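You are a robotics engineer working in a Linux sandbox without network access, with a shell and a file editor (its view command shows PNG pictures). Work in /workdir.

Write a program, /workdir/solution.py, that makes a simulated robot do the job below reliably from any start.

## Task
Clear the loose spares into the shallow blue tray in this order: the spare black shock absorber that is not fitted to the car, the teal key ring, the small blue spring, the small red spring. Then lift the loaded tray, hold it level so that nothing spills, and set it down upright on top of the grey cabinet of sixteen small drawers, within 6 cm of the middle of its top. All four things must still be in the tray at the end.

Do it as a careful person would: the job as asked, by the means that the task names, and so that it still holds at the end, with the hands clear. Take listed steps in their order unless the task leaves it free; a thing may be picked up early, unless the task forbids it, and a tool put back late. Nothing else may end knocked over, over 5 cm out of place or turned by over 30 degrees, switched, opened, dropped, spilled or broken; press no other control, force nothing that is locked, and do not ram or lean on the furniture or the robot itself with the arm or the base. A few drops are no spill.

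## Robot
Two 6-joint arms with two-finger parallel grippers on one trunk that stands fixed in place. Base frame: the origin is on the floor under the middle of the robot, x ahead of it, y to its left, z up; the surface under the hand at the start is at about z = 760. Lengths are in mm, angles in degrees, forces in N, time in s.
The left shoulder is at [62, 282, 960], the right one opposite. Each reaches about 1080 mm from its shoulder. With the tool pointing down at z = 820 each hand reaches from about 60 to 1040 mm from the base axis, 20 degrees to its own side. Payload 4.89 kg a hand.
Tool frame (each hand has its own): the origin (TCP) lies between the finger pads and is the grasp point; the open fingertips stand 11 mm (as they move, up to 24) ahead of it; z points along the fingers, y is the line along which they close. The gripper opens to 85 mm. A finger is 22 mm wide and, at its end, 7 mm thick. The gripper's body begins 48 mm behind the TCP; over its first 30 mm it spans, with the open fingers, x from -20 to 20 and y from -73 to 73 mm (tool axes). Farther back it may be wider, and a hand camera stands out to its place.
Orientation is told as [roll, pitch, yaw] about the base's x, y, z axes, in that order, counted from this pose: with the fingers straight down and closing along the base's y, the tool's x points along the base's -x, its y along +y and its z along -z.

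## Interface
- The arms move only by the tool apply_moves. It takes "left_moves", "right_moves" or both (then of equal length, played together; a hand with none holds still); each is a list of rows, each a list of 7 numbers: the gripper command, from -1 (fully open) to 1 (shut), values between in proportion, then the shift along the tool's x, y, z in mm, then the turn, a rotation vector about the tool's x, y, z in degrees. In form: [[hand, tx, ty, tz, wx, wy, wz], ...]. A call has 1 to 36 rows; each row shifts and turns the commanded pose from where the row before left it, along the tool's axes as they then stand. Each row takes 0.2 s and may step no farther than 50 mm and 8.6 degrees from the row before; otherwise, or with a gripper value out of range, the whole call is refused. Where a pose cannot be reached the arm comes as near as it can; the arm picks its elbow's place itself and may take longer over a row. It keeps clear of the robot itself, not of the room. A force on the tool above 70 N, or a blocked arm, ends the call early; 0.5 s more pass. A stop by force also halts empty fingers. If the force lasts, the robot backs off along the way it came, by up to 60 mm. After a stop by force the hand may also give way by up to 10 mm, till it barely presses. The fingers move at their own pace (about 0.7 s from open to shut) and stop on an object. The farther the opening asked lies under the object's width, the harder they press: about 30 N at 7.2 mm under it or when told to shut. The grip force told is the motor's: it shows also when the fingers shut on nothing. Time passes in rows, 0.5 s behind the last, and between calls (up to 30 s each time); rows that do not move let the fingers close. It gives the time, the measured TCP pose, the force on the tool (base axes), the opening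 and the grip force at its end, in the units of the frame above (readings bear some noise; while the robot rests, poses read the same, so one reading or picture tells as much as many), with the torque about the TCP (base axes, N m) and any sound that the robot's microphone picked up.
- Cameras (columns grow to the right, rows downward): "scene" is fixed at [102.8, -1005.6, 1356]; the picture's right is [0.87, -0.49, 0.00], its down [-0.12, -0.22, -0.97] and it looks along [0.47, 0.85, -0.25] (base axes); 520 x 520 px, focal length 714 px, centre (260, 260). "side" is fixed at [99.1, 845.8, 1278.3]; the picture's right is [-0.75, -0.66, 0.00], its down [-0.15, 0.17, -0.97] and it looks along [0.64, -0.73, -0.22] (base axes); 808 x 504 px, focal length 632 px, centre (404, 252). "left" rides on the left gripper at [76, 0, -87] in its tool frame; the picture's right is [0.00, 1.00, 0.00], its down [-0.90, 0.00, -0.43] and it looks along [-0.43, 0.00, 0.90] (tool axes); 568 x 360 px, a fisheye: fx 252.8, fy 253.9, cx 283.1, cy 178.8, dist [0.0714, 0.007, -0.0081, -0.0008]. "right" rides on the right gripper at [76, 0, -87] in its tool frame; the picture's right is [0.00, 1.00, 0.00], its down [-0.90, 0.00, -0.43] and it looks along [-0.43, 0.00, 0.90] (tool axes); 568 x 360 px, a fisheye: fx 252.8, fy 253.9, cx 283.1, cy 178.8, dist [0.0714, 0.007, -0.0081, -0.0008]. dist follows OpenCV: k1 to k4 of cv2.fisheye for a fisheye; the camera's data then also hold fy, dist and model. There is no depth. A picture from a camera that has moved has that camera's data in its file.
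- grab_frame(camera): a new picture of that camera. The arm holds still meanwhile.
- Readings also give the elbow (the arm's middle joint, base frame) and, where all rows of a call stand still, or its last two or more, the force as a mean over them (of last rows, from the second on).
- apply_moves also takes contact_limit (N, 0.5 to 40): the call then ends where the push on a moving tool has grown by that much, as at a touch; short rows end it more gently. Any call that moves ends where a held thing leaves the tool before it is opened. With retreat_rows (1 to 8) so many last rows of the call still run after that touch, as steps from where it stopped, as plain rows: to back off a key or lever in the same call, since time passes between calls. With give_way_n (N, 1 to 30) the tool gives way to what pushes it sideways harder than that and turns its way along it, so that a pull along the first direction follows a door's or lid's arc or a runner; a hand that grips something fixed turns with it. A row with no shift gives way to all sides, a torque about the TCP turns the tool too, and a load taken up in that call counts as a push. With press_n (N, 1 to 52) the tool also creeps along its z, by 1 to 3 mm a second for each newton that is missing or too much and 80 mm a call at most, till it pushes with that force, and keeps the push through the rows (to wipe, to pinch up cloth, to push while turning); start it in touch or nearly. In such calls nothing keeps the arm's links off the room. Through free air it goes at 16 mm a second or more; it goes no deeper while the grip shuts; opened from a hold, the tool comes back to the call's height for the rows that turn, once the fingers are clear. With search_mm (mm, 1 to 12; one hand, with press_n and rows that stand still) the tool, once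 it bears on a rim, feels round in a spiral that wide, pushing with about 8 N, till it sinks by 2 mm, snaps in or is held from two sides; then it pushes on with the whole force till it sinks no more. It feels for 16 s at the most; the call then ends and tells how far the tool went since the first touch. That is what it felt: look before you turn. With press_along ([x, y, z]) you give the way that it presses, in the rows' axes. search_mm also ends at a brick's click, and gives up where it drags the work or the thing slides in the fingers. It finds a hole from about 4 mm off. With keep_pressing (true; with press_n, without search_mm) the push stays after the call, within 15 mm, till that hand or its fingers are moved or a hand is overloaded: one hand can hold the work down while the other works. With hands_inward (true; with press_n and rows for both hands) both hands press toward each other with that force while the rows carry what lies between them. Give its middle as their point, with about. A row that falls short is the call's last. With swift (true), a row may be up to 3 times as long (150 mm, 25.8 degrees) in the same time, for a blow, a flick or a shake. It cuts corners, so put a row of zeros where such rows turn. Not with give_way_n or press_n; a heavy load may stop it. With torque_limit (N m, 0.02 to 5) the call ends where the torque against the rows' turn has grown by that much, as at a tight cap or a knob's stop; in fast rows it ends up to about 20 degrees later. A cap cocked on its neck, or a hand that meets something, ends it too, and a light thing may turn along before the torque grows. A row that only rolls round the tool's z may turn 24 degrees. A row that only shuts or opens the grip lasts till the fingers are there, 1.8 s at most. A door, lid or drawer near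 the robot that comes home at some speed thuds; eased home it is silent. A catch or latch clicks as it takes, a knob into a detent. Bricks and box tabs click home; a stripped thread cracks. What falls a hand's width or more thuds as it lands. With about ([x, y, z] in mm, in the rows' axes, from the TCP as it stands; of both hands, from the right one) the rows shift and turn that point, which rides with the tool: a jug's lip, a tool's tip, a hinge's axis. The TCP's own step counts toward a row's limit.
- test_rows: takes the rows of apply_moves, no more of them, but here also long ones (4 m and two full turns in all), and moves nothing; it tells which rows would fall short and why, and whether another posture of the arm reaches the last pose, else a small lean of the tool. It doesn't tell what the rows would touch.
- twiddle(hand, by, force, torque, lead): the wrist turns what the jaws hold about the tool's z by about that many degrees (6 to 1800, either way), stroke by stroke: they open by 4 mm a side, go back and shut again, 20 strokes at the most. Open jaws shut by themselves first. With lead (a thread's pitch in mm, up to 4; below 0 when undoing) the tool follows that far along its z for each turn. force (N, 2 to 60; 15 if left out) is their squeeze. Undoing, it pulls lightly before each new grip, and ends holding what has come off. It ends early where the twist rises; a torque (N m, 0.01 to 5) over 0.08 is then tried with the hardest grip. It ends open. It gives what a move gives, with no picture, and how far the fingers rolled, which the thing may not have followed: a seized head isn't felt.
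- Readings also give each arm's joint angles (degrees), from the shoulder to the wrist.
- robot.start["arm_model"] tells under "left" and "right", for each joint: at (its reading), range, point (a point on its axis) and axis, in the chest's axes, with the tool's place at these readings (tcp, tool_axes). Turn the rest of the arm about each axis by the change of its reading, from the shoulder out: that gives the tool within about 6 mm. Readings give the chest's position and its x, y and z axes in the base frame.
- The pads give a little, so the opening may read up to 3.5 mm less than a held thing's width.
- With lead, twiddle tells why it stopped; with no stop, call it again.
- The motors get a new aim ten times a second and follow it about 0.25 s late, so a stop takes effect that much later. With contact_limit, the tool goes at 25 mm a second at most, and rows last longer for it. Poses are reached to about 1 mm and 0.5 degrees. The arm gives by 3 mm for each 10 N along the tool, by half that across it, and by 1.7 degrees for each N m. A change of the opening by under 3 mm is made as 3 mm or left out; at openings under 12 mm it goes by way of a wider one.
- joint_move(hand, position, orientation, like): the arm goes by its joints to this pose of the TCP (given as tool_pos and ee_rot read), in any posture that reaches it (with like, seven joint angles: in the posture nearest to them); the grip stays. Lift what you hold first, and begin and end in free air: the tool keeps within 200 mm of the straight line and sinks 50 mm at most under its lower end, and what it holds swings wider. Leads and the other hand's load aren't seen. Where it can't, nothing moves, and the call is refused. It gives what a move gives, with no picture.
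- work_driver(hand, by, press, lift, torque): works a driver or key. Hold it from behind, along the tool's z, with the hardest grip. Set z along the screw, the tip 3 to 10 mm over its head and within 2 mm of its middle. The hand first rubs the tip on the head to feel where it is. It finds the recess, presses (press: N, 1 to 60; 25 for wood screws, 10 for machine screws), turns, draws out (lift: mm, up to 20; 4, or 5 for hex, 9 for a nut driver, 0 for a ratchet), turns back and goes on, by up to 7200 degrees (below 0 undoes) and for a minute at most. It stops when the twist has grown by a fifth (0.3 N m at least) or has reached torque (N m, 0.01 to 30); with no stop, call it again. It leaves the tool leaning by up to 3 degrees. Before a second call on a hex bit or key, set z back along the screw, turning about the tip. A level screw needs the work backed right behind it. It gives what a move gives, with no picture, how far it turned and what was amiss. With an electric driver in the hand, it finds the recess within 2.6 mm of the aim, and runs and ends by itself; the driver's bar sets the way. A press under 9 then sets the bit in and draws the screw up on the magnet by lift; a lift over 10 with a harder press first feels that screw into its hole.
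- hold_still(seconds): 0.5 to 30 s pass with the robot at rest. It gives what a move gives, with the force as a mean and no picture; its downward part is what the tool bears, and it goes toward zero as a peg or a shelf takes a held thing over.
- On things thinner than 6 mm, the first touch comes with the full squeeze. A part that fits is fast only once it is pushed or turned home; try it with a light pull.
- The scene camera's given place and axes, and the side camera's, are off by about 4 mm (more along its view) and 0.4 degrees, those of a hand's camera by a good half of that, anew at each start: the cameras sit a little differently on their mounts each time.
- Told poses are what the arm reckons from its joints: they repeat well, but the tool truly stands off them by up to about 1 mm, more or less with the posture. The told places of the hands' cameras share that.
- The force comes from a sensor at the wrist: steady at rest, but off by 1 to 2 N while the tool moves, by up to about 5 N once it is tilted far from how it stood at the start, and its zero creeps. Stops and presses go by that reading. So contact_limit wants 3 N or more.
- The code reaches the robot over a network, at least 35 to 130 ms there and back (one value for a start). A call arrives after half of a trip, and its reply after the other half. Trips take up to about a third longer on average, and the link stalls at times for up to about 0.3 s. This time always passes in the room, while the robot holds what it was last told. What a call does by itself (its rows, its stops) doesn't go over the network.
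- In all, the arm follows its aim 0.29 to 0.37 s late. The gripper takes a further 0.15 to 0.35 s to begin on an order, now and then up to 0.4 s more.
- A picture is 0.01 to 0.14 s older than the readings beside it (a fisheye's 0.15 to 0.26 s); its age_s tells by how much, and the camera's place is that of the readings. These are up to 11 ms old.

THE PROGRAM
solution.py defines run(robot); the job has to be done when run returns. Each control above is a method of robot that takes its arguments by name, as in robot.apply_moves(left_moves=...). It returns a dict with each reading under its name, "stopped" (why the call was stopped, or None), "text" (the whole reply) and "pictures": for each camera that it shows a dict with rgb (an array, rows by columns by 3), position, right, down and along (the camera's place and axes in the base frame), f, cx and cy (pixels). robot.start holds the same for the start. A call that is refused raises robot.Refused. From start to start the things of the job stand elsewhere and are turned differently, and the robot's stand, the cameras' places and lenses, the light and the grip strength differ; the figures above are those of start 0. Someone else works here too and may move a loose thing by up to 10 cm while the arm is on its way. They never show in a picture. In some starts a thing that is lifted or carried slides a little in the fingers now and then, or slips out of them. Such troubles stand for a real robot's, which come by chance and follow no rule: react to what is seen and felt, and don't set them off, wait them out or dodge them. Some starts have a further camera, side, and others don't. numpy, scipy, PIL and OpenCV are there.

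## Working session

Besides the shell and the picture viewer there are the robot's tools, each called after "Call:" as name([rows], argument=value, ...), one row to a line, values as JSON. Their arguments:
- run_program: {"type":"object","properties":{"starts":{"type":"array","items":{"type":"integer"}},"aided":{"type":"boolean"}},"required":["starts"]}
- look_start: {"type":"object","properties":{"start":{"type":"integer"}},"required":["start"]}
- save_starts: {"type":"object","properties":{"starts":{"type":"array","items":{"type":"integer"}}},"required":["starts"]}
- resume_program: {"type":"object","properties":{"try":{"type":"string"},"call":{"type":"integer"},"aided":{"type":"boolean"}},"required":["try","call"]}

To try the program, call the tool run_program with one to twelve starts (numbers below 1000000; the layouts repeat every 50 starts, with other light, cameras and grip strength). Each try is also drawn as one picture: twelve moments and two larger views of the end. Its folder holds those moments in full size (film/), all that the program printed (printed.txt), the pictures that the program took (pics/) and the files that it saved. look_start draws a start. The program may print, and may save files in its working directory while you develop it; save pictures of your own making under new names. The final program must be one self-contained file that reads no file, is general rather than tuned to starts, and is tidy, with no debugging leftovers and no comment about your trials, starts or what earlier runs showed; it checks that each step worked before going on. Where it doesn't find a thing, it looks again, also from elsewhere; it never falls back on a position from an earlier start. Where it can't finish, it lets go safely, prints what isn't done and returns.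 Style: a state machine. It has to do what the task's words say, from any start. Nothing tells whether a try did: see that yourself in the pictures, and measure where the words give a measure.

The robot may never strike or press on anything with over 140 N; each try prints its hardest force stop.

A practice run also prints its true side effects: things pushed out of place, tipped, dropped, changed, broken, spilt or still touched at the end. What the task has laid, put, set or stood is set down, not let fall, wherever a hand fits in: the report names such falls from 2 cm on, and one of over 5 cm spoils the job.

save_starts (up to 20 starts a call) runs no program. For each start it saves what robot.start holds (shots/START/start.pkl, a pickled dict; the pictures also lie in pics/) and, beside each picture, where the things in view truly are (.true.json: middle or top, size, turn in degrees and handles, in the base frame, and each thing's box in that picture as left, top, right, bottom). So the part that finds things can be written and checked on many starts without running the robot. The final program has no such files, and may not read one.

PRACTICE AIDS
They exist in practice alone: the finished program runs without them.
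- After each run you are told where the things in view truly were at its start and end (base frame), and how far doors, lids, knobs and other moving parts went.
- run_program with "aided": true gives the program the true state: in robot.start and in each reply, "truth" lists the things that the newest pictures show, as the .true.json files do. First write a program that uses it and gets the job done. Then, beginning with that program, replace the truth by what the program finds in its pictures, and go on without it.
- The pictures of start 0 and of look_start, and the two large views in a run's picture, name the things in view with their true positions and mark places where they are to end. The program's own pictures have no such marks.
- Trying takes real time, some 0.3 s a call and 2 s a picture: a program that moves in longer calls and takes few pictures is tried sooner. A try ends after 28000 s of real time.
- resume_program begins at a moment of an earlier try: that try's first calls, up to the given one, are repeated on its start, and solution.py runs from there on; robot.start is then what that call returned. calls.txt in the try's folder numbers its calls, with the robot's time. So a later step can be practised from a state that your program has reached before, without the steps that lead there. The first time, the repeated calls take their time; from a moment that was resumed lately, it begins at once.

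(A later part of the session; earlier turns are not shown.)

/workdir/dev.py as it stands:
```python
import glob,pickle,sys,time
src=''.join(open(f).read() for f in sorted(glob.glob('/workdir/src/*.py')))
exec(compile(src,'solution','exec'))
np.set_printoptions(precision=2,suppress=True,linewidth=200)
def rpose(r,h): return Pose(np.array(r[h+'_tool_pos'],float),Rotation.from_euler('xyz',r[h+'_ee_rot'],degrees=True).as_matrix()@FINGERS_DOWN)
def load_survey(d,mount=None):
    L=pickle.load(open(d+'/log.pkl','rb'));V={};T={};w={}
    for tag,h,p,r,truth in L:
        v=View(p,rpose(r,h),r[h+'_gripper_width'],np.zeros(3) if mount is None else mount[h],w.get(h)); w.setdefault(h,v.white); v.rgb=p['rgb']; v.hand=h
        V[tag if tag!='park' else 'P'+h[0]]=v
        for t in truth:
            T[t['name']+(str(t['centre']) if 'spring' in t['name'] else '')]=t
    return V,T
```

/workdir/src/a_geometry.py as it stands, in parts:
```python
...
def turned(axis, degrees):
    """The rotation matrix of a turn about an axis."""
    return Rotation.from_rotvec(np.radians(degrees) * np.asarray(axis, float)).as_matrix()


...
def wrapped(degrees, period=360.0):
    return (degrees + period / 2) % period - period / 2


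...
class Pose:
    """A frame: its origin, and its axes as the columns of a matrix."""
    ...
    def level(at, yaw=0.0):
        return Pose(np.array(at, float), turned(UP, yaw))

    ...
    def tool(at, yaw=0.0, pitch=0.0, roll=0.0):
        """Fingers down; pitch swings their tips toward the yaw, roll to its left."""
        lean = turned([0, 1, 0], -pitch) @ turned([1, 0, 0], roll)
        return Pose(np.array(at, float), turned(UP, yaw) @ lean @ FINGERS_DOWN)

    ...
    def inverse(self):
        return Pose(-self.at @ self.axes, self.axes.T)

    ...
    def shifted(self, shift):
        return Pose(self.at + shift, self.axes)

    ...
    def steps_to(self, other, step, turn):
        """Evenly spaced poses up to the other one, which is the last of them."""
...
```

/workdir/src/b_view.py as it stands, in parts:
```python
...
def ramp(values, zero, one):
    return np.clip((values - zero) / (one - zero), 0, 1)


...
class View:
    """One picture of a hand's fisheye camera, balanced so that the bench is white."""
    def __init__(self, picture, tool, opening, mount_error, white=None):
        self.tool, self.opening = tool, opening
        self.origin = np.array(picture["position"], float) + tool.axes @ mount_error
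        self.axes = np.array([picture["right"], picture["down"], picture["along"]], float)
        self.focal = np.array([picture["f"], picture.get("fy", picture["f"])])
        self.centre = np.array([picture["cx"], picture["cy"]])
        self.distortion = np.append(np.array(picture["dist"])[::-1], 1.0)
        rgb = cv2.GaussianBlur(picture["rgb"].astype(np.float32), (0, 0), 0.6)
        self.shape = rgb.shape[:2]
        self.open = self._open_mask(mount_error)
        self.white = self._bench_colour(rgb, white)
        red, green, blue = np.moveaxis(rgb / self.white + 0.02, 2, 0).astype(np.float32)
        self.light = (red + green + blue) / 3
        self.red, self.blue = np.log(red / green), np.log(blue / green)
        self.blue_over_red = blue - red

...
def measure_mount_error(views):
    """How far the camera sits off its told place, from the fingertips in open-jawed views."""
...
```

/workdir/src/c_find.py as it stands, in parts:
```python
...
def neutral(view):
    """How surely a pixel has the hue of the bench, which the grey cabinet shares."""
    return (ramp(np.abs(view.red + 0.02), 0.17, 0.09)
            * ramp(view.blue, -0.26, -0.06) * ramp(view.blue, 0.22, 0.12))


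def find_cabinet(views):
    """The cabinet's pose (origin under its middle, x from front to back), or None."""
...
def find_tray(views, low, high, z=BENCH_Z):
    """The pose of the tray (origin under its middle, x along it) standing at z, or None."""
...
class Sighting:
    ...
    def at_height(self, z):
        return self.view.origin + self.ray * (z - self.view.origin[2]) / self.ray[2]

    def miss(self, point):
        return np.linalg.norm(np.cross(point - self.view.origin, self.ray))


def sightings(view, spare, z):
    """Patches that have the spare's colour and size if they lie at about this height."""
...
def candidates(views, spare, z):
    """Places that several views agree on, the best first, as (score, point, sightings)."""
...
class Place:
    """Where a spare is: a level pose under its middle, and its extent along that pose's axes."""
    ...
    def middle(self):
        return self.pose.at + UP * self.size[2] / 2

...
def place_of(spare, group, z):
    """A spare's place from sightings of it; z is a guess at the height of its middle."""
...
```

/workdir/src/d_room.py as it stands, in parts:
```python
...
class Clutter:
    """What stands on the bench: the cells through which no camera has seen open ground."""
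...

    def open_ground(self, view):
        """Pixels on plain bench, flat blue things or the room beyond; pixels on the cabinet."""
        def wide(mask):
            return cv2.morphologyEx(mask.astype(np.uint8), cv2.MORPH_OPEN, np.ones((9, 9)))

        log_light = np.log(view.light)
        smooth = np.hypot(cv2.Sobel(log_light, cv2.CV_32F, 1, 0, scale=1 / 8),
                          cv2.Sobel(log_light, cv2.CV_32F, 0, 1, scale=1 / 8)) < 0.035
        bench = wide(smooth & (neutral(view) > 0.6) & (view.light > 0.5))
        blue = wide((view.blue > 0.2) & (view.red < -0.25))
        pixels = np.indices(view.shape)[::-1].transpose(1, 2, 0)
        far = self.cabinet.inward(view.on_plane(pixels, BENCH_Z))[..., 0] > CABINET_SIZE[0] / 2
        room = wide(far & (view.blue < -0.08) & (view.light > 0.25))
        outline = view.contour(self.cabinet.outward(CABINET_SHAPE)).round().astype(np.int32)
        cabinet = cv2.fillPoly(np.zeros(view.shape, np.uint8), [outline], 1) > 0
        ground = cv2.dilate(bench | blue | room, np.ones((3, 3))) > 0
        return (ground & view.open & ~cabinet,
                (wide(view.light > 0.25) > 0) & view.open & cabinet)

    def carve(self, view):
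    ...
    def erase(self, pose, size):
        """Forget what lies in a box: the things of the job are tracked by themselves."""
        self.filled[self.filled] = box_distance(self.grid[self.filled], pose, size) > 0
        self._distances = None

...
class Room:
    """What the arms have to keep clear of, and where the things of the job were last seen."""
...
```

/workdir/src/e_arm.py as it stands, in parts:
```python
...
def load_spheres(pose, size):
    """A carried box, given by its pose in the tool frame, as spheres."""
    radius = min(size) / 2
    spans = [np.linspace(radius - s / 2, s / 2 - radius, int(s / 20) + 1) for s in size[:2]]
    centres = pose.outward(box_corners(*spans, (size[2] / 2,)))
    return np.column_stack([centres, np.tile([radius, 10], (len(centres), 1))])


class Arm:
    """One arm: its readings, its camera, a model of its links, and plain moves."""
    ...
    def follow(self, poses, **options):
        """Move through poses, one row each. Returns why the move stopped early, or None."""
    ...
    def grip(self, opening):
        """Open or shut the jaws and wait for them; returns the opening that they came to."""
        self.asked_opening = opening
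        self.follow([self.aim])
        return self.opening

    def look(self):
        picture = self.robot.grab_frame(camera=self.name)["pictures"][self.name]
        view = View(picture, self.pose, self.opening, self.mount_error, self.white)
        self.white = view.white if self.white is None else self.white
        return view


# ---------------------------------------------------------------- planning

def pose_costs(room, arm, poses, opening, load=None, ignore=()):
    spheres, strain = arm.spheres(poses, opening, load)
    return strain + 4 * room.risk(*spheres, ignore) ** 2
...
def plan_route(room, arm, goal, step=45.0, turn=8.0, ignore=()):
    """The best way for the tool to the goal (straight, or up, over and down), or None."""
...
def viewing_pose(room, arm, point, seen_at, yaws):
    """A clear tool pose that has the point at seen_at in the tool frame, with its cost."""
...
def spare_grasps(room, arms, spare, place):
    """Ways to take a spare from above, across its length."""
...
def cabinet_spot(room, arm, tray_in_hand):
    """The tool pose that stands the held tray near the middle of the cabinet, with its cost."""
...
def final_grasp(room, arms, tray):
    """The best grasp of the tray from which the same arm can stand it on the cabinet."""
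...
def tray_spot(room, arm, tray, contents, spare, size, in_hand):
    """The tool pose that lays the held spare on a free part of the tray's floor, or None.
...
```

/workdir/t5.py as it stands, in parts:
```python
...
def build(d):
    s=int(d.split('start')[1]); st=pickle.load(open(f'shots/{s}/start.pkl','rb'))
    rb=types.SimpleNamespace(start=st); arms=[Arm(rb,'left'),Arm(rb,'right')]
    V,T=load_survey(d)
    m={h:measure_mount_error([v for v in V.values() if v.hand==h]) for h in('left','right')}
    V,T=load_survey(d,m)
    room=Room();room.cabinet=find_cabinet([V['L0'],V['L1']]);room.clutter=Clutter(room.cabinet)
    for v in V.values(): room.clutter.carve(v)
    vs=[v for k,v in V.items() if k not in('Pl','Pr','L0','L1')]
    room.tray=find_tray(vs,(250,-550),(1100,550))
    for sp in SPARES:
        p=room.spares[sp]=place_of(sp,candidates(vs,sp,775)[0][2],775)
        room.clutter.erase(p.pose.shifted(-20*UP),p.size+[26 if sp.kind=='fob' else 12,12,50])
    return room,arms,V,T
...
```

View /workdir/v/a.png

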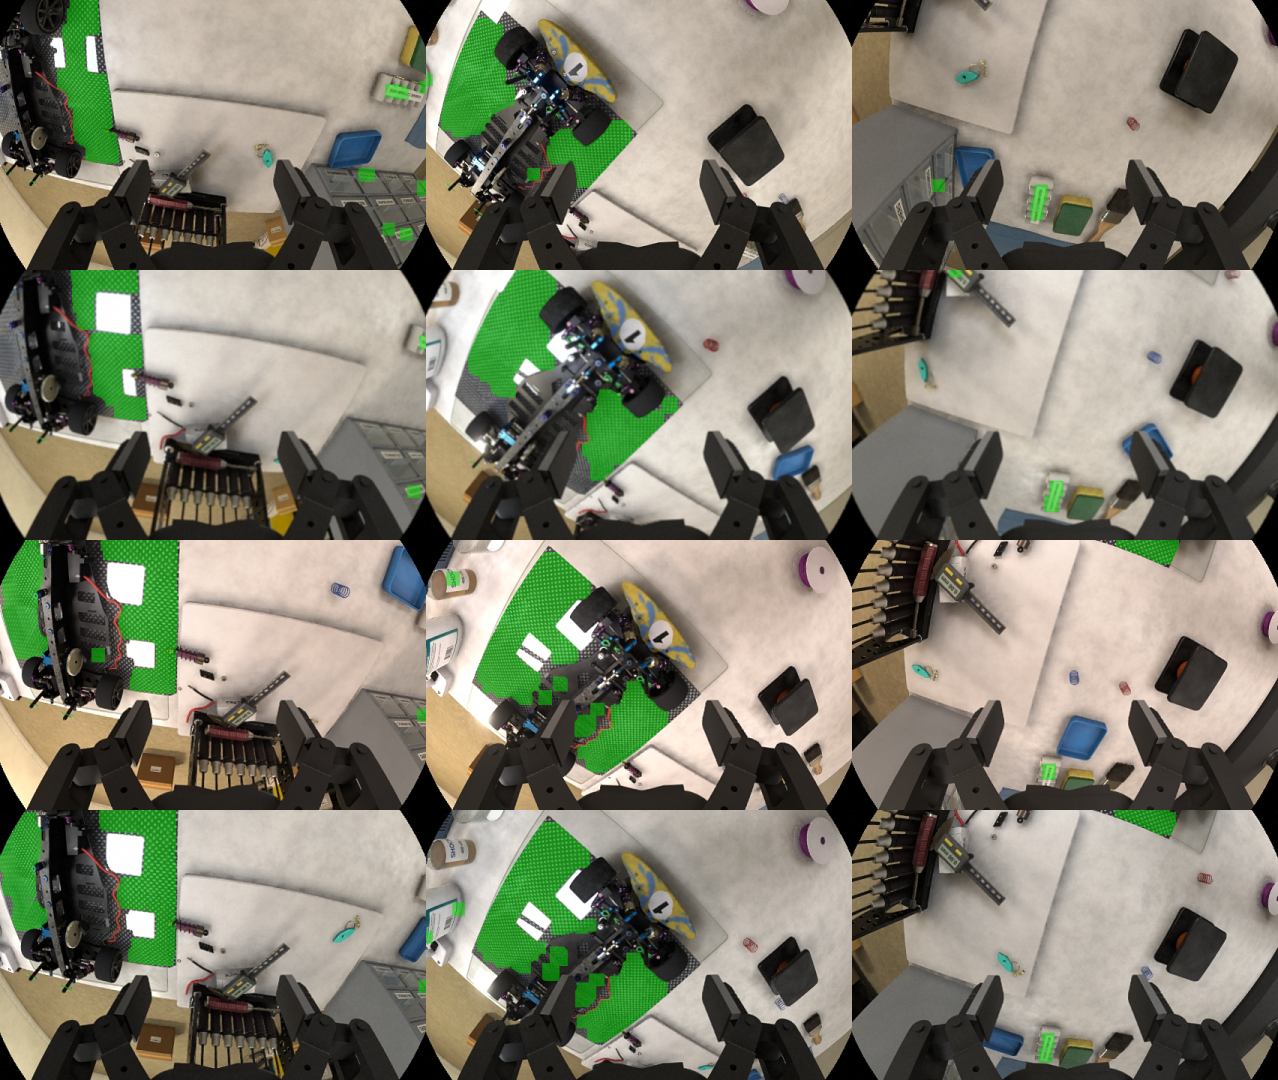

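```bash
cd /workdir && python - <<'E'
import re
p='src/d_room.py'; s=open(p).read()
old=s[s.index('    def open_ground'):s.index('        pixels = np.indices')]
new='''    def open_ground(self, view):
        """Pixels on the bench, on flat mats or on the room beyond; pixels on the cabinet."""
        def wide(mask):
            return cv2.morphologyEx(mask.astype(np.uint8), cv2.MORPH_OPEN, np.ones((9, 9)))

        def slope(light):
            return np.hypot(*np.gradient(np.log(light)))

        def blurred(image):
            return cv2.GaussianBlur(image, (0, 0), 2.5)

        bench = wide((slope(view.light) < 0.035) & (neutral(view) > 0.6) & (view.light > 0.5))
        blue = wide((view.blue > 0.2) & (view.red < -0.25))
        mean = blurred(view.light)
        woven = ((blurred(np.abs(view.light - mean)) > 0.06 * mean) & (slope(mean) < 0.045)
                 & (mean > 0.14) & (mean < 0.45) & (np.abs(blurred(view.red)) < 0.15))
        woven = cv2.dilate(wide(cv2.erode(woven.astype(np.uint8), None)), np.ones((7, 7)))
'''
s=s.replace(old,new).replace('bench | blue | room','bench | blue | woven | room')
open(p,'w').write(s)
E
sed -i "s/p.size+\[26 if sp.kind=='fob' else 12,12,50\]/p.size+[44 if sp.kind=='fob' else 12,12,300]/" t4.py t5.py; python t5.py; python t4.py
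```

```text
runs/004_start13 [ 879.71 -326.25  774.99]
rows: +x up; cols: +y left; step 10
139 119  69  69  54  49  39   .   .  24  19  19  19  19  19  19  19
104  79  74  64  59  49  49   9   9  34  29  24  24  24  24  24  24
 84  84  74  64  64  64  24  19  19  44  34  34  34  34  34  34  34
 89  84  79  79  74  54  34  29   .  44  44  44  39  39  39  39  39
 94  94  94  84  64  59  39  34  44  54  54  54  49  49  49  49  49
  .  99  94  24  29  69  49  44  64  59   .   .  54  54  54  54  54
  .   .  29  34  39  79  24  14  14  19   .   .  64  64  64  64  64
  .   .   .  44  49   .   .   .   .   .   .   .   .   .   .  74  74
  .   .   .  54  54   .   .   .   .   .   .   .   .   .   .  79  79
  .   .   .   .  64   .   .   .   .   .   .   .   .   .  29  89  89
  .   .   .   .   .   .   .  54  44  29   .   .   .  34  94  94  94
  .   .   .   .   .   .   .  59  44   .   .   .   . 104 104 104 104
  .   .   .   .   .   .   .   .  44   .  14  14 109 109 109 109 109
  .   .   .   .   .   .   .   .   .   .  14  44 119 119 119 119 119
  .   .   .   .   .   .   .   .   .   4  14  64  84 124 124 124 124
  9  14  14  14  14  14  14  14  14  19  24  29  89 134 134 134 134
 24  24  24  24  24  24  24  24  29  29  29  29  94 144 144 144 144
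runs/004_start3 [966.79 -28.12 773.9 ]
rows: +x up; cols: +y left; step 10
  .   .   .   .   .   .   .   .   .   .   .   .   .   .   .   .   .
  .   .   .   .   .   .   .   .   .   .   .   .   .   .   .   .   .
  .   .   .   .   .   .   .   .   .   .   .   .   .   .   .   .  54
  .   .   .   .   .   .   .   .   .   .   .   .   .   .   .  49  64
  .   .   .   .   .   .   .   .   .   .   .   .   .   9  34  79  69
  9   .   .   .   .   .   .   .   .   .   .   .   .  19  99  89  84
 14   .   .   .   .   .   .   4   9   4   .   .   .  39 104  94  89
 14   .   .   .   .   4   .   .   .   .   .   .   .  44 139 114  94
 14   .   .   .   .   .   .   .   .   .   .   .   .  39  69  99  99
 14   .   .   .   .   .   .   .   .   .   .   .   .   .  59 104 104
 14   .   .   .   .   .  34  39  39  39   .   .   .   .  54  89 109
  9   .   .   .   .   .  34   .   .  49   .   .   .   .   .  74 134
  9   .   .   .   .   .   .   .   .   .   .   .   .   .   .   . 134
  4   .   .   .   .   .   .   .   .   .   .   .   .   .   .   .   .
  9   .   .   .   .   .   .   .   .   .   .   .   .   .   .   .   .
  9  14   .   .   .   .   .   .   .   .   .   .   .   .   .   .   .
  9  14   .   .   .   .   .   .   .   .   .   .   .   .   .   .   .
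runs/004_start1 final l c15.5 yaw -73 pitch 22 roll 0 w75 | shift l c0.6 yaw -73 pitch 0 roll 0 w2 0.2
     shoc z776 : r c42.5 yaw 87 pitch -24 roll 8 w18 | key  z773 : r c4.2 yaw -70 pitch 6 roll 0 w17 | blue z760 up: r c0.0 yaw 0 pitch 0 roll 0 w14 | red  z760 up: l c0.0 yaw -90 pitch 0 roll 0 w14 0.4
runs/004_start10 final l c0.6 yaw 90 pitch 22 roll 0 w75 | shift r c0.1 yaw 90 pitch 0 roll 0 w75 0.7
     shoc z773 : r c33.8 yaw -108 pitch 29 roll -7 w18 | key  z774 : r c4.1 yaw 0 pitch 29 roll -3 w17 | blue z760 up: l c0.0 yaw -30 pitch 0 roll 0 w14 | red  z760 up: l c0.0 yaw -30 pitch 0 roll 0 w14 0.4
runs/004_start11 final l c0.5 yaw -129 pitch 22 roll 0 w75 | shift r c0.3 yaw 50 pitch -19 roll 0 w75 0.3
     shoc z775 : r c26.8 yaw 73 pitch -24 roll 8 w18 | key  z773 : r c0.0 yaw 13 pitch 0 roll 0 w17 | blue z760 up: l c0.0 yaw -30 pitch 0 roll 0 w14 | red  z760 up: r c0.0 yaw 30 pitch 0 roll 0 w14 0.4
runs/004_start13 final None | shift l c0.8 yaw -74 pitch 19 roll 0 w2 0.2
     shoc z774 : r c38.7 yaw -97 pitch -11 roll -7 w18 | key  z773 : r c0.1 yaw 25 pitch 5 roll 0 w17 | blue z760 up: l c0.0 yaw -30 pitch 0 roll 0 w14 | red  z760 up: r c0.0 yaw 14 pitch 0 roll 0 w14 0.4
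runs/004_start16 final l c0.9 yaw 0 pitch 28 roll 0 w75 | shift r c0.0 yaw 0 pitch 0 roll 0 w75 1.1
     shoc z777 : r c42.7 yaw -97 pitch -6 roll -7 w18 | key  z774 : r c2.9 yaw 48 pitch 11 roll 3 w17 | blue z760 up: r c0.1 yaw 45 pitch 6 roll 0 w14 | red  z760 up: r c1.8 yaw -90 pitch 18 roll 0 w14 0.4
runs/004_start19 final l c8.4 yaw -5 pitch 16 roll 0 w75 | shift l c0.9 yaw 84 pitch 0 roll 0 w2 0.3
     shoc z775 : r c20.5 yaw 71 pitch 18 roll 8 w18 | key  z771 : l c0.0 yaw -42 pitch 0 roll 0 w17 | blue z760 up: r c0.0 yaw 45 pitch 0 roll 0 w14 | red  z760 up: l c0.0 yaw -45 pitch 0 roll 0 w14 0.4
runs/004_start3 final l c0.3 yaw -30 pitch 22 roll 0 w75 | shift l c0.0 yaw -30 pitch 0 roll 0 w75 0.4
     shoc z774 : r c26.1 yaw 73 pitch -24 roll 8 w18 | key  z773 : r c36.8 yaw 74 pitch 24 roll 8 w17 | blue z760 up: r c0.0 yaw 14 pitch 0 roll 0 w14 | red  z760 up: l c0.3 yaw -45 pitch 12 roll 0 w14 0.4
runs/004_start8 final l c0.4 yaw 22 pitch 21 roll 0 w75 | shift r c0.0 yaw 22 pitch 0 roll 0 w75 0.5
     shoc z774 : r c35.1 yaw 73 pitch -24 roll 8 w18 | key  z773 : r c1.0 yaw 37 pitch 18 roll 0 w17 | blue z760 up: l c0.0 yaw -30 pitch 0 roll 0 w14 | red  z760 up: r c0.0 yaw 0 pitch 0 roll 0 w14 0.4
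```

```bash
cd /workdir && python - <<'E'
p='src/b_view.py'; s=open(p).read()
s=s.replace("        self.tool, self.opening = tool, opening\n","        self.picture, self.tool, self.opening = picture, tool, opening\n")
open(p,'w').write(s)
p='src/e_arm.py'; s=open(p).read()
s=s.replace('''        self.white = view.white if self.white is None else self.white
        return view
''','''        self.white = view.white if self.white is None else self.white
        return view

    def calibrate(self, views):
        """Measure the camera's place in open-jawed views, and return them corrected."""
        self.mount_error = self.mount_error + measure_mount_error(views)
        return [View(v.picture, v.tool, v.opening, self.mount_error, self.white) for v in views]
''')
open(p,'w').write(s)
E
cat > src/f_job.py <<'E'


# ---------------------------------------------------------------- the job

class Setback(Exception):
    """A step did not work; the job goes on from a fresh look."""


class Job:
    """The state machine. A state is a method that returns the next state, or None at the end."""
    HIGH_VIEWS = (((500, 200, 1250), 0, 15), ((700, 250, 1250), 0, 15))
    BENCH_VIEWS = {
        "left": (((600, 380, 1000), -30, 0), ((720, 230, 980), -90, 0), ((760, -40, 960), -25, 15),
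                 ((620, 20, 980), -90, 0), ((450, 100, 1000), 0, 0)),
        "right": (((430, -300, 1000), 0, 0), ((640, -400, 940), 45, 0), ((790, -200, 930), 10, 10),
                  ((740, -100, 960), 110, 0), ((620, -200, 980), 90, 0))}
    GROUND_GUESS = BENCH_Z + 15
    MOST_SETBACKS = 12

    def __init__(self, robot):
        self.arms = Arm(robot, "left"), Arm(robot, "right")
        self.room = Room()
        self.contents = {}
        self.spare = self.grasp = self.in_hand = None
        self.setbacks = 0

    def run(self):
        state = self.survey
        while state is not None:
            try:
                state = state()
            except Setback as setback:
                print(f"Setback: {setback}.")
                self.setbacks += 1
                state = None

    # ---- moves and looks that the states share

    def go(self, arm, goal, **options):
        for other in self.arms:
            if other is not arm and np.linalg.norm(other.pose.at - other.rest.at) > 20:
                self.travel(other, other.rest)
        self.travel(arm, goal, **options)

    def travel(self, arm, goal, **options):
        path = plan_route(self.room, arm, goal, **options)
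        if path is None:
            raise Setback(f"no clear way for the {arm.name} arm")
        stopped = arm.follow(path)
        if stopped:
            raise Setback(f"the {arm.name} arm stopped: {stopped}")

    def look_at(self, arm, point, seen_at, yaws, **options):
        cost, pose = viewing_pose(self.room, arm, point, np.array(seen_at, float), yaws)
        if not np.isfinite(cost):
            raise Setback("no place to look from")
        self.go(arm, pose, **options)
        return arm.look()

    def close_views(self, point, arms):
        """Two views of a point from its left and right."""
        yaws = (0, -30, 30, -60, 60, -90, 90)
        arm = min(arms, key=lambda a: viewing_pose(self.room, a, point, np.array([30, 0, 125]), yaws)[0]
                  + ramp(-a.side * point[1], -100, 400))
        arm.grip(FULL_OPENING)
        views = [self.look_at(arm, point, (30, side * 55, 125), yaws) for side in (1, -1)]
        for view in views:
            self.room.clutter.carve(view)
        return views

    def note_spare(self, spare, place):
        self.room.spares[spare] = place
        margin = [44, 24, 300] if spare.kind == "fob" else [14, 14, 300]
        self.room.clutter.erase(place.pose.shifted(-20 * UP), place.size + margin)

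    def note_tray(self, tray):
        self.room.tray = tray
        self.room.clutter.erase(tray.shifted(-20 * UP), TRAY_SIZE + [10, 10, 300])

    def look_at_tray(self, arm, **options):
        tray = self.room.tray
        yaws = sorted(range(-150, 151, 30), key=lambda yaw: abs(wrapped(yaw - arm.aim.yaw - 180)))
        view = self.look_at(arm, tray.at + 10 * UP, (50, 0, 105), yaws, **options)
        tray = find_tray([view], tray.at - 160, tray.at + 160)
        if tray is None:
            raise Setback("the tray is not where it was")
        if abs(wrapped(tray.yaw - self.room.tray.yaw)) > 90:
            tray = tray @ Pose.level(np.zeros(3), 180)
        self.note_tray(tray)
        return view

    def lower(self, arm, goal, feel=0.0):
        """Come down to the goal, and by feel farther; returns how far above it a touch came."""
        near = goal.shifted(3 * UP)
        path = arm.aim.steps_to(near.shifted(22 * UP), 5.0, 2.0)
        path += path[-1].steps_to(near, 2.0, 2.0)
        path += near.steps_to(goal.shifted(-feel * UP), 0.8, 2.0)
        touched = arm.follow(path, contact_limit=5)
        return arm.pose.at[2] - goal.at[2] if touched else None

    # ---- states

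    def survey(self):
        left, right = self.arms
        views = {}
        for arm in (right, left):
            self.travel(arm, arm.rest)
            views[arm] = [arm.look()]
        for pose in self.HIGH_VIEWS:
            self.go(left, Pose.tool(*pose))
            views[left].append(left.look())
        self.room.cabinet = find_cabinet(views[left][1:])
        if self.room.cabinet is None:
            raise Setback("the cabinet is not in sight")
        for arm in self.arms:
            for pose in self.BENCH_VIEWS[arm.name]:
                self.go(arm, Pose.tool(*pose))
                views[arm].append(arm.look())
            views[arm] = arm.calibrate(views[arm])
        self.room.cabinet = find_cabinet(views[left][1:3])
        self.room.clutter = Clutter(self.room.cabinet)
        for view in views[left] + views[right]:
            self.room.clutter.carve(view)
        near = views[left][3:] + views[right][1:]
        self.note_tray(find_tray(near, (250, -550), (1100, 550)))
        for spare in SPARES:
            group = candidates(near, spare, self.GROUND_GUESS)[0][2]
            self.note_spare(spare, place_of(spare, group, self.GROUND_GUESS))
        return self.choose

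    def choose(self):
        self.spare = next((spare for spare in SPARES if spare not in self.contents), None)
        return self.locate if self.spare else self.take_tray

    def locate(self):
        last = self.room.spares[self.spare]
        views = self.close_views(last.middle, self.arms)
        found = [c for c in candidates(views, self.spare, last.middle[2])
                 if len(c[2]) > 1 and np.linalg.norm(c[1] - last.middle) < 130]
        if not found:
            raise Setback(f"the {self.spare.name} is not where it was")
        self.note_spare(self.spare, place_of(self.spare, found[0][2], last.middle[2]))
        return self.pick

    def pick(self):
        spare, place = self.spare, self.room.spares[self.spare]
        grasp = self.grasp = spare_grasps(self.room, self.arms, spare, place)[0]
        arm = grasp.arm
        self.go(arm, grasp.pose.shifted(HOVER * UP))
        arm.grip(grasp.opening)
        seen = [s for s in sightings(arm.look(), spare, place.middle[2]) if s.miss(place.middle) < 6]
        if not seen:
            raise Setback(f"the {spare.name} has moved")
        shift = seen[0].at_height(place.middle[2]) - place.middle
        place.pose, goal = place.pose.shifted(shift), grasp.pose.shifted(shift)
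        touch = self.lower(arm, goal, feel=0 if place.upright else 6)
        if touch is not None:
            arm.shift(1.5 * UP)
        width = arm.grip(0)
        self.in_hand = arm.pose.inverse() @ place.pose
        arm.load = load_spheres(self.in_hand, place.size)
        self.size = place.size
        del self.room.spares[spare]
        arm.shift(HOVER * UP)
        arm.look()
        if abs(arm.opening - spare.width) > 5:
            raise Setback(f"the {spare.name} is not in the hand")
        return self.put

    def put(self):
        spare, arm = self.spare, self.grasp.arm
        self.look_at_tray(arm, step=30, turn=6)
        goal = tray_spot(self.room, arm, self.room.tray, self.contents, spare, self.size, self.in_hand)
        self.go(arm, goal.shifted(HOVER * UP), step=30, turn=6)
        arm.look()
        touch = self.lower(arm, goal, feel=1)
        if touch is not None:
            arm.shift(0.5 * UP)
        pose = self.room.tray.inverse() @ arm.pose @ self.in_hand
        self.contents[spare] = Place(pose, self.size)
        arm.grip(arm.opening + RELEASE_GAP)
        arm.load = np.zeros((0, 5))
        arm.shift(HOVER * UP, step=8)
        arm.grip(FULL_OPENING)
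        self.look_at_tray(arm)
        return self.choose

    def take_tray(self):
        grasp = self.grasp = final_grasp(self.room, self.arms, self.room.tray)
        arm = grasp.arm
        arm.grip(FULL_OPENING)
        self.look_at_tray(arm)
        grasp = self.grasp = final_grasp(self.room, [arm], self.room.tray)
        self.go(arm, grasp.pose.shifted(HOVER * UP))
        arm.look()
        self.lower(arm, grasp.pose)
        arm.grip(0)
        self.in_hand = arm.pose.inverse() @ self.room.tray
        arm.load = load_spheres(self.in_hand, TRAY_SIZE)
        self.room.tray = None
        arm.shift(HOVER * UP, step=8)
        arm.look()
        return self.set_tray

    def set_tray(self):
        arm = self.grasp.arm
        goal = cabinet_spot(self.room, arm, self.in_hand)[1]
        self.go(arm, goal.shifted(OVER_CABINET * UP), step=25, turn=4)
        arm.look()
        touch = self.lower(arm, goal, feel=8)
        arm.grip(FULL_OPENING)
        arm.load = np.zeros((0, 5))
        arm.shift(-70 * arm.aim.axes[:, 2], step=8)
        arm.look()
        self.travel(arm, arm.rest)
        return None


def run(robot):
    Job(robot).run()
E
cat > devwrap.py <<'E'


# ======== development logging
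import pickle as _pickle, time as _time, traceback as _tb
_LOG = []; _TXT = open('log.txt', 'w'); _TRUTH = {}
def _say(*a):
    print(*a, file=_TXT, flush=True)
def _f(v): return '[' + ' '.join('%.1f' % x for x in np.ravel(v)) + ']'
def _desc(p):
    R = turned(UP, -p.yaw) @ p.axes
    if p.axes[2, 2] > 0: return '%s yaw %.1f tilt %.1f' % (_f(p.at), p.yaw, np.degrees(np.arccos(min(1, p.axes[2, 2]))))
    return '%s yaw %.0f pitch %.0f roll %.0f' % (_f(p.at), wrapped(p.yaw + 180), -np.degrees(np.arcsin(R[2, 0])), np.degrees(np.arcsin(R[1, 2])))
class _Spy:
    def __init__(s, robot): s.r = robot; s.start = robot.start; s.Refused = robot.Refused; s.n = 0; s.truth = None
    def __getattr__(s, name):
        def call(**kw):
            r = getattr(s.r, name)(**kw); s.n += 1
            if name == 'grab_frame': s.truth = r.get('truth')
            else:
                h = 'left' if 'left_moves' in kw else 'right'
                rows = kw.get(h + '_moves', [])
                _say('   #%d %s %s n%d t%.0f' % (s.n, name[:5], h[0], len(rows), r['clock']), _f(r[h + '_tool_pos']), _f(r[h + '_ee_rot']), 'w', r[h + '_gripper_width'], r[h + '_finger_force'], 'F', _f(r[h + '_wrist_force']), r['stopped'] or '')
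            return r
        return call
_look = Arm.look
def _look2(arm):
    v = _look(arm); t = arm.robot.truth
    _LOG.append(dict(n=arm.robot.n, hand=arm.name, picture=v.picture, tool=(v.tool.at, v.tool.axes), opening=v.opening, mount=arm.mount_error.copy(), white=arm.white, truth=t, state=_STATE[0]))
    _say('   #%d look %d %s aim-err %s' % (arm.robot.n, len(_LOG) - 1, arm.name[0], _f(arm.pose.at - arm.aim.at)), ' | '.join('%s %s %.0f' % (x['name'][:9], _f(x['centre']), x['yaw']) for x in (t or []) if 'centre' in x) if _STATE[0] != 'survey' else '')
    return v
Arm.look = _look2
_STATE = ['']
def _wrap(name):
    f = getattr(Job, name)
    def g(self, *a, **k):
        if not a and not k:
            _STATE[0] = name; _say('==', name, self.spare.name if self.spare else '', 'cpu %.0f' % _time.process_time())
        try: r = f(self, *a, **k)
        except Setback as e:
            _say('  !!', name, e); raise
        if name == 'note_spare': _say('  noted', a[0].name, _desc(a[1].pose), _f(a[1].size))
        if name == 'note_tray': _say('  noted tray', _desc(a[0]))
        if name == 'lower': _say('  lower goal', _desc(a[1]), 'touch', r, 'cost', '%.1f' % self.grasp.cost if self.grasp else '')
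        if name == 'survey' and self.room.cabinet: _say('  cabinet', _desc(self.room.cabinet), 'mounts', *[_f(x.mount_error) for x in self.arms])
        return r
    setattr(Job, name, g)
for _n, _v in list(vars(Job).items()):
    if callable(_v) and not _n.startswith('_') and _n != 'run' and not isinstance(_v, staticmethod): _wrap(_n)
def run(robot):
    try: Job(_Spy(robot)).run()
    except Exception:
        _say(_tb.format_exc()); print(_tb.format_exc()[-600:])
    _pickle.dump(_LOG, open('log.pkl', 'wb'))
E
cat > mk.sh <<'E'
#!/bin/bash
cd /workdir; if [ "$1" = final ]; then cat src/*.py > solution.py; else cat src/*.py devwrap.py > solution.py; fi; python -m py_compile solution.py && wc -l solution.py
E
chmod +x mk.sh; ./mk.sh
```

```text
1298 solution.py
```

Call:
run_program(starts=[0], aided=true)

```text
start 0: the program ran to its end; ended at 55 s after 32 calls; force stops 0; side effects: none; picture: runs/005_start0/film.png
truly, at the start (base frame, mm): shock absorber middle [884.0, -228.0, 781.0], turned -90.0 degrees; parts tray middle [586.0, 48.0, 770.0], turned -111.0 degrees; key ring middle [908.0, 76.0, 777.0], turned 180.0 degrees; shock spring middle [800.0, 190.0, 772.0], turned -4.0 degrees; shock spring middle [691.0, 40.0, 772.0], turned -150.0 degrees; small parts cabinet top top [985.0, 315.0, 1060.0], turned -90.0 degrees
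truly, at the end (base frame, mm): shock absorber middle [884.0, -228.0, 781.0], turned -90.0 degrees; parts tray middle [586.0, 48.0, 770.0], turned -111.0 degrees; key ring middle [908.0, 76.0, 777.0], turned 180.0 degrees; shock spring middle [800.0, 190.0, 772.0], turned -4.0 degrees; shock spring middle [691.0, 40.0, 772.0], turned -150.0 degrees; small parts cabinet top top [985.0, 315.0, 1060.0], turned -90.0 degrees; wire connector middle [916.0, -196.0, 776.0], turned -90.0 degrees; wheel hex spacer middle [918.0, -171.0, 776.0], turned -90.0 degrees; tinned wire offcut middle [954.0, -201.0, 775.0], turned -90.0 degrees; digital caliper middle [934.0, -137.0, 805.0], turned -90.0 degrees; rear right car wheel middle [963.0, -346.0, 793.0], turned to -0.0 degrees (shut 0.0, open 360.0); servo lead middle [865.0, -340.0, 769.0]; hex driver middle [1027.0, -183.0, 849.0], turned -95.0 degrees; silicone wire offcut middle [995.0, -201.0, 775.0]; hex driver middle [1029.0, -163.0, 849.0], turned -95.0 degrees; small sealed box middle [969.0, -139.0, 786.0], turned -90.0 degrees
truly, parts that move: upper wheel nuts drawer slides from 0 (shut) to 125 (open) mm: 0 at the start, 0 to 0 on the way, 0 at the end; upper washers drawer slides from 0 (shut) to 125 (open) mm: 0 at the start, 0 to 0 on the way, 0 at the end; drive pins drawer slides from 0 (shut) to 125 (open) mm: 0 at the start, 0 to 0 on the way, 0 at the end; lower wheel nuts drawer slides from 0 (shut) to 125 (open) mm: 0 at the start, 0 to 0 on the way, 0 at the end; upper screws drawer slides from 0 (shut) to 125 (open) mm: 0 at the start, 0 to 0 on the way, 0 at the end; lower washers drawer slides from 0 (shut) to 125 (open) mm: 0 at the start, 0 to 0 on the way, 0 at the end; shocks drawer slides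 from 0 (shut) to 125 (open) mm: 0 at the start, 0 to 0 on the way, 0 at the end; upper spur gears drawer slides from 0 (shut) to 125 (open) mm: 0 at the start, 0 to 0 on the way, 0 at the end
~~~~^^^^^^^^^^^^^^^^^^^^^^^^^^^^^^^^^^^^^^^^^^^^^^^^^^^^^^^^^^^^^^^^^^^^^^^^^^^^^^^^^^^^^^^^^^^^^^^
  File "solution.py", line 1274, in <genexpr>
    _say('   #%d look %d %s aim-err %s' % (arm.robot.n, len(_LOG) - 1, arm.name[0], _f(arm.pose.at - arm.aim.at)), ' | '.join('%s %s %.0f' % (x['name'][:9], _f(x['centre']), x['yaw']) for x in (t or []) if 'centre' in x) if _STATE[0] != 'survey' else '')
                                                                                                                                                                              ~^^^^^^^
KeyError: 'yaw'
```

```bash
cd /workdir && sed -i "s/x\['yaw'\]) for x in (t or \[\]) if 'centre' in x)/x.get('yaw',0)) for x in (t or []) if 'centre' in x and x['name'] in ('shock absorber','parts tray','key ring','shock spring'))/" devwrap.py && grep -n "shock spring" devwrap.py | cut -c1-80 && ./mk.sh && cat runs/005_start0/log.txt | cut -c1-200 | head -60
```

```text
29:    _say('   #%d look %d %s aim-err %s' % (arm.robot.n, len(_LOG) - 1, arm.na
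1298 solution.py
== survey  cpu 0
   #1 apply r n9 t2 [379.7 -380.3 1199.2] [0.2 0.0 0.0] w 85.3 0.0 F [0.3 0.2 0.1] 
   #2 look 0 r aim-err [-0.3 -0.3 -0.8] 
   #3 apply l n6 t4 [380.3 380.4 1200.1] [-0.3 -0.2 0.0] w 85.3 0.1 F [-0.4 -0.6 0.0] 
   #4 look 1 l aim-err [0.3 0.4 0.1] 
   #5 apply l n7 t7 [499.4 199.6 1250.2] [-0.1 -15.0 -0.2] w 85.3 0.0 F [-0.1 0.6 0.6] 
   #6 look 2 l aim-err [-0.6 -0.4 0.2] 
   #7 apply l n7 t9 [700.3 250.2 1250.6] [-0.2 -14.9 -0.2] w 85.3 0.1 F [-0.5 0.2 0.2] 
   #8 look 3 l aim-err [0.3 0.2 0.6] 
   #9 apply l n9 t12 [600.1 379.7 1000.4] [-0.2 0.0 -29.9] w 85.3 0.1 F [0.0 -0.1 0.1] 
   #10 look 4 l aim-err [0.1 -0.3 0.4] 
   #11 apply l n10 t15 [719.5 229.2 980.8] [0.0 0.3 -90.2] w 85.3 0.1 F [-0.7 0.1 0.2] 
   #12 look 5 l aim-err [-0.5 -0.8 0.8] 
   #13 apply l n13 t18 [759.7 -40.4 961.1] [0.1 -15.0 -25.0] w 85.3 0.1 F [-0.3 0.2 0.3] 
   #14 look 6 l aim-err [-0.3 -0.4 1.1] 
   #15 apply l n12 t22 [620.5 19.9 980.5] [-0.1 0.1 -90.0] w 85.3 0.1 F [0.0 0.0 0.5] 
   #16 look 7 l aim-err [0.5 -0.1 0.5] 
   #17 apply l n14 t25 [450.0 100.4 1000.3] [0.0 0.0 0.1] w 85.3 0.0 F [-0.1 -0.3 0.2] 
   #18 look 8 l aim-err [0.0 0.4 0.3] 
   #19 apply l n10 t28 [379.7 380.3 1199.2] [-0.1 -0.1 0.0] w 85.3 0.1 F [-0.3 -0.2 -0.2] 
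   #20 apply r n7 t30 [429.4 -300.4 1000.1] [-0.1 0.1 0.0] w 85.3 0.1 F [-0.2 0.0 0.7] 
   #21 look 9 r aim-err [-0.6 -0.4 0.1] 
   #22 apply r n8 t33 [639.8 -400.3 939.2] [0.0 0.0 45.1] w 85.3 0.0 F [-0.1 0.3 0.5] 
   #23 look 10 r aim-err [-0.2 -0.3 -0.8] 
   #24 apply r n8 t35 [789.8 -199.6 929.5] [-0.1 -9.9 10.0] w 85.3 0.1 F [-0.3 -0.9 0.9] 
   #25 look 11 r aim-err [-0.2 0.4 -0.5] 
   #26 apply r n16 t39 [739.8 -99.7 959.6] [0.0 0.0 110.2] w 85.3 0.0 F [0.2 0.0 0.3] 
   #27 look 12 r aim-err [-0.2 0.3 -0.4] 
   #28 apply r n6 t41 [620.0 -200.1 979.3] [0.1 -0.1 89.8] w 85.3 0.0 F [0.4 0.6 0.3] 
   #29 look 13 r aim-err [0.0 -0.1 -0.7] 
  noted tray [585.6 46.5 760.0] yaw 68.5 tilt 0.0
  noted shock absorber [874.2 -227.2 782.4] yaw 79.4 tilt 0.0 [62.0 18.0 16.0]
  noted key ring [912.6 76.3 774.2] yaw 170.6 tilt 0.0 [44.0 17.0 7.0]
  noted blue spring [800.1 187.0 760.0] yaw 0.0 tilt 0.0 [14.0 14.0 24.0]
  noted red spring [691.0 37.9 760.0] yaw 0.0 tilt 0.0 [14.0 14.0 24.0]
  cabinet [986.1 310.7 760.0] yaw -0.3 tilt 0.0 mounts [-1.7 0.8 0.4] [-1.4 2.3 2.9]
== choose  cpu 6
== locate shock absorber cpu 6
   #30 apply r n1 t47 [620.1 -200.0 979.4] [0.2 0.0 89.9] w 85.3 0.0 F [0.2 0.5 0.5] 
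   #31 apply r n32 t54 [885.1 -248.7 927.7] [-15.0 -7.7 0.1] w 85.3 0.1 F [0.2 -0.4 0.6] 
Traceback (most recent call last):
  File "solution.py", line 1295, in run
    try: Job(_Spy(robot)).run()
         ~~~~~~~~~~~~~~~~~~~~^^
  File "solution.py", line 1056, in run
    state = state()
  File "solution.py", line 1283, in g
    try: r = f(self, *a, **k)
             ~^^^^^^^^^^^^^^^
  File "solution.py", line 1162, in locate
    views = self.close_views(last.middle, self.arms)
  File "solution.py", line 1283, in g
    try: r = f(self, *a, **k)
             ~^^^^^^^^^^^^^^^
  File "solution.py", line 1091, in close_views
    views = [self.look_at(arm, point, (30, side * 55, 125), yaws) for side in (1, -1)]
             ~~~~~~~~~~~~^^^^^^^^^^^^^^^^^^^^^^^^^^^^^^^^^^^^^^^^
  File "solution.py", line 1283, in g
    try: r = f(self, *a, **k)
             ~^^^^^^^^^^^^^^^
```

Call:
run_program(starts=[0], aided=true)

```text
start 0: the program ran to its end; ended at 135 s after 66 calls; force stops 0; side effects: none; picture: runs/006_start0/film.png
truly, at the start (base frame, mm): shock absorber middle [884.0, -228.0, 781.0], turned -90.0 degrees; parts tray middle [586.0, 48.0, 770.0], turned -111.0 degrees; key ring middle [908.0, 76.0, 777.0], turned 180.0 degrees; shock spring middle [800.0, 190.0, 772.0], turned -4.0 degrees; shock spring middle [691.0, 40.0, 772.0], turned -150.0 degrees; small parts cabinet top top [985.0, 315.0, 1060.0], turned -90.0 degrees
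truly, at the end (base frame, mm): shock absorber middle [578.0, 32.0, 772.0], turned 170.0 degrees; parts tray middle [586.0, 48.0, 770.0], turned -111.0 degrees; key ring middle [908.0, 76.0, 777.0], turned 180.0 degrees; shock spring middle [800.0, 190.0, 772.0], turned -4.0 degrees; shock spring middle [691.0, 40.0, 772.0], turned -150.0 degrees; small parts cabinet top top [985.0, 315.0, 1060.0], turned -90.0 degrees; 10 mm ball bearing middle [938.0, 183.0, 847.0], turned -90.0 degrees; upper bearings drawer middle [980.0, 169.0, 862.0], slid to 0.0 (shut 0.0, open 125.0); 10 mm ball bearing middle [938.0, 183.0, 774.0], turned -90.0 degrees; lower bearings drawer middle [980.0, 169.0, 789.0], slid to 0.0 (shut 0.0, open 125.0); lower washers drawer middle [980.0, 169.0, 935.0], slid to 0.0 (shut 0.0, open 125.0); plastic pit board middle [940.0, -73.0, 767.0], turned -90.0 degrees; hex driver middle [1037.0, -61.0, 849.0], turned -94.0 degrees; upper washers drawer middle [980.0, 169.0, 1008.0], slid to 0.0 (shut 0.0, open 125.0); 34 mm spur gear middle [978.0, 254.0, 847.0], turned -90.0 degrees; hex driver middle [1035.0, -81.0, 849.0], turned -94.0 degrees
truly, parts that move: upper wheel nuts drawer slides from 0 (shut) to 125 (open) mm: 0 at the start, 0 to 0 on the way, 0 at the end; upper washers drawer slides from 0 (shut) to 125 (open) mm: 0 at the start, 0 to 0 on the way, 0 at the end; drive pins drawer slides from 0 (shut) to 125 (open) mm: 0 at the start, 0 to 0 on the way, 0 at the end; lower wheel nuts drawer slides from 0 (shut) to 125 (open) mm: 0 at the start, 0 to 0 on the way, 0 at the end; upper screws drawer slides from 0 (shut) to 125 (open) mm: 0 at the start, 0 to 0 on the way, 0 at the end; lower washers drawer slides from 0 (shut) to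 125 (open) mm: 0 at the start, 0 to 0 on the way, 0 at the end; shocks drawer slides from 0 (shut) to 125 (open) mm: 0 at the start, 0 to 0 on the way, 0 at the end; upper spur gears drawer slides from 0 (shut) to 125 (open) mm: 0 at the start, 0 to 0 on the way, 0 at the end
Setback: the key ring is not in the hand.
```

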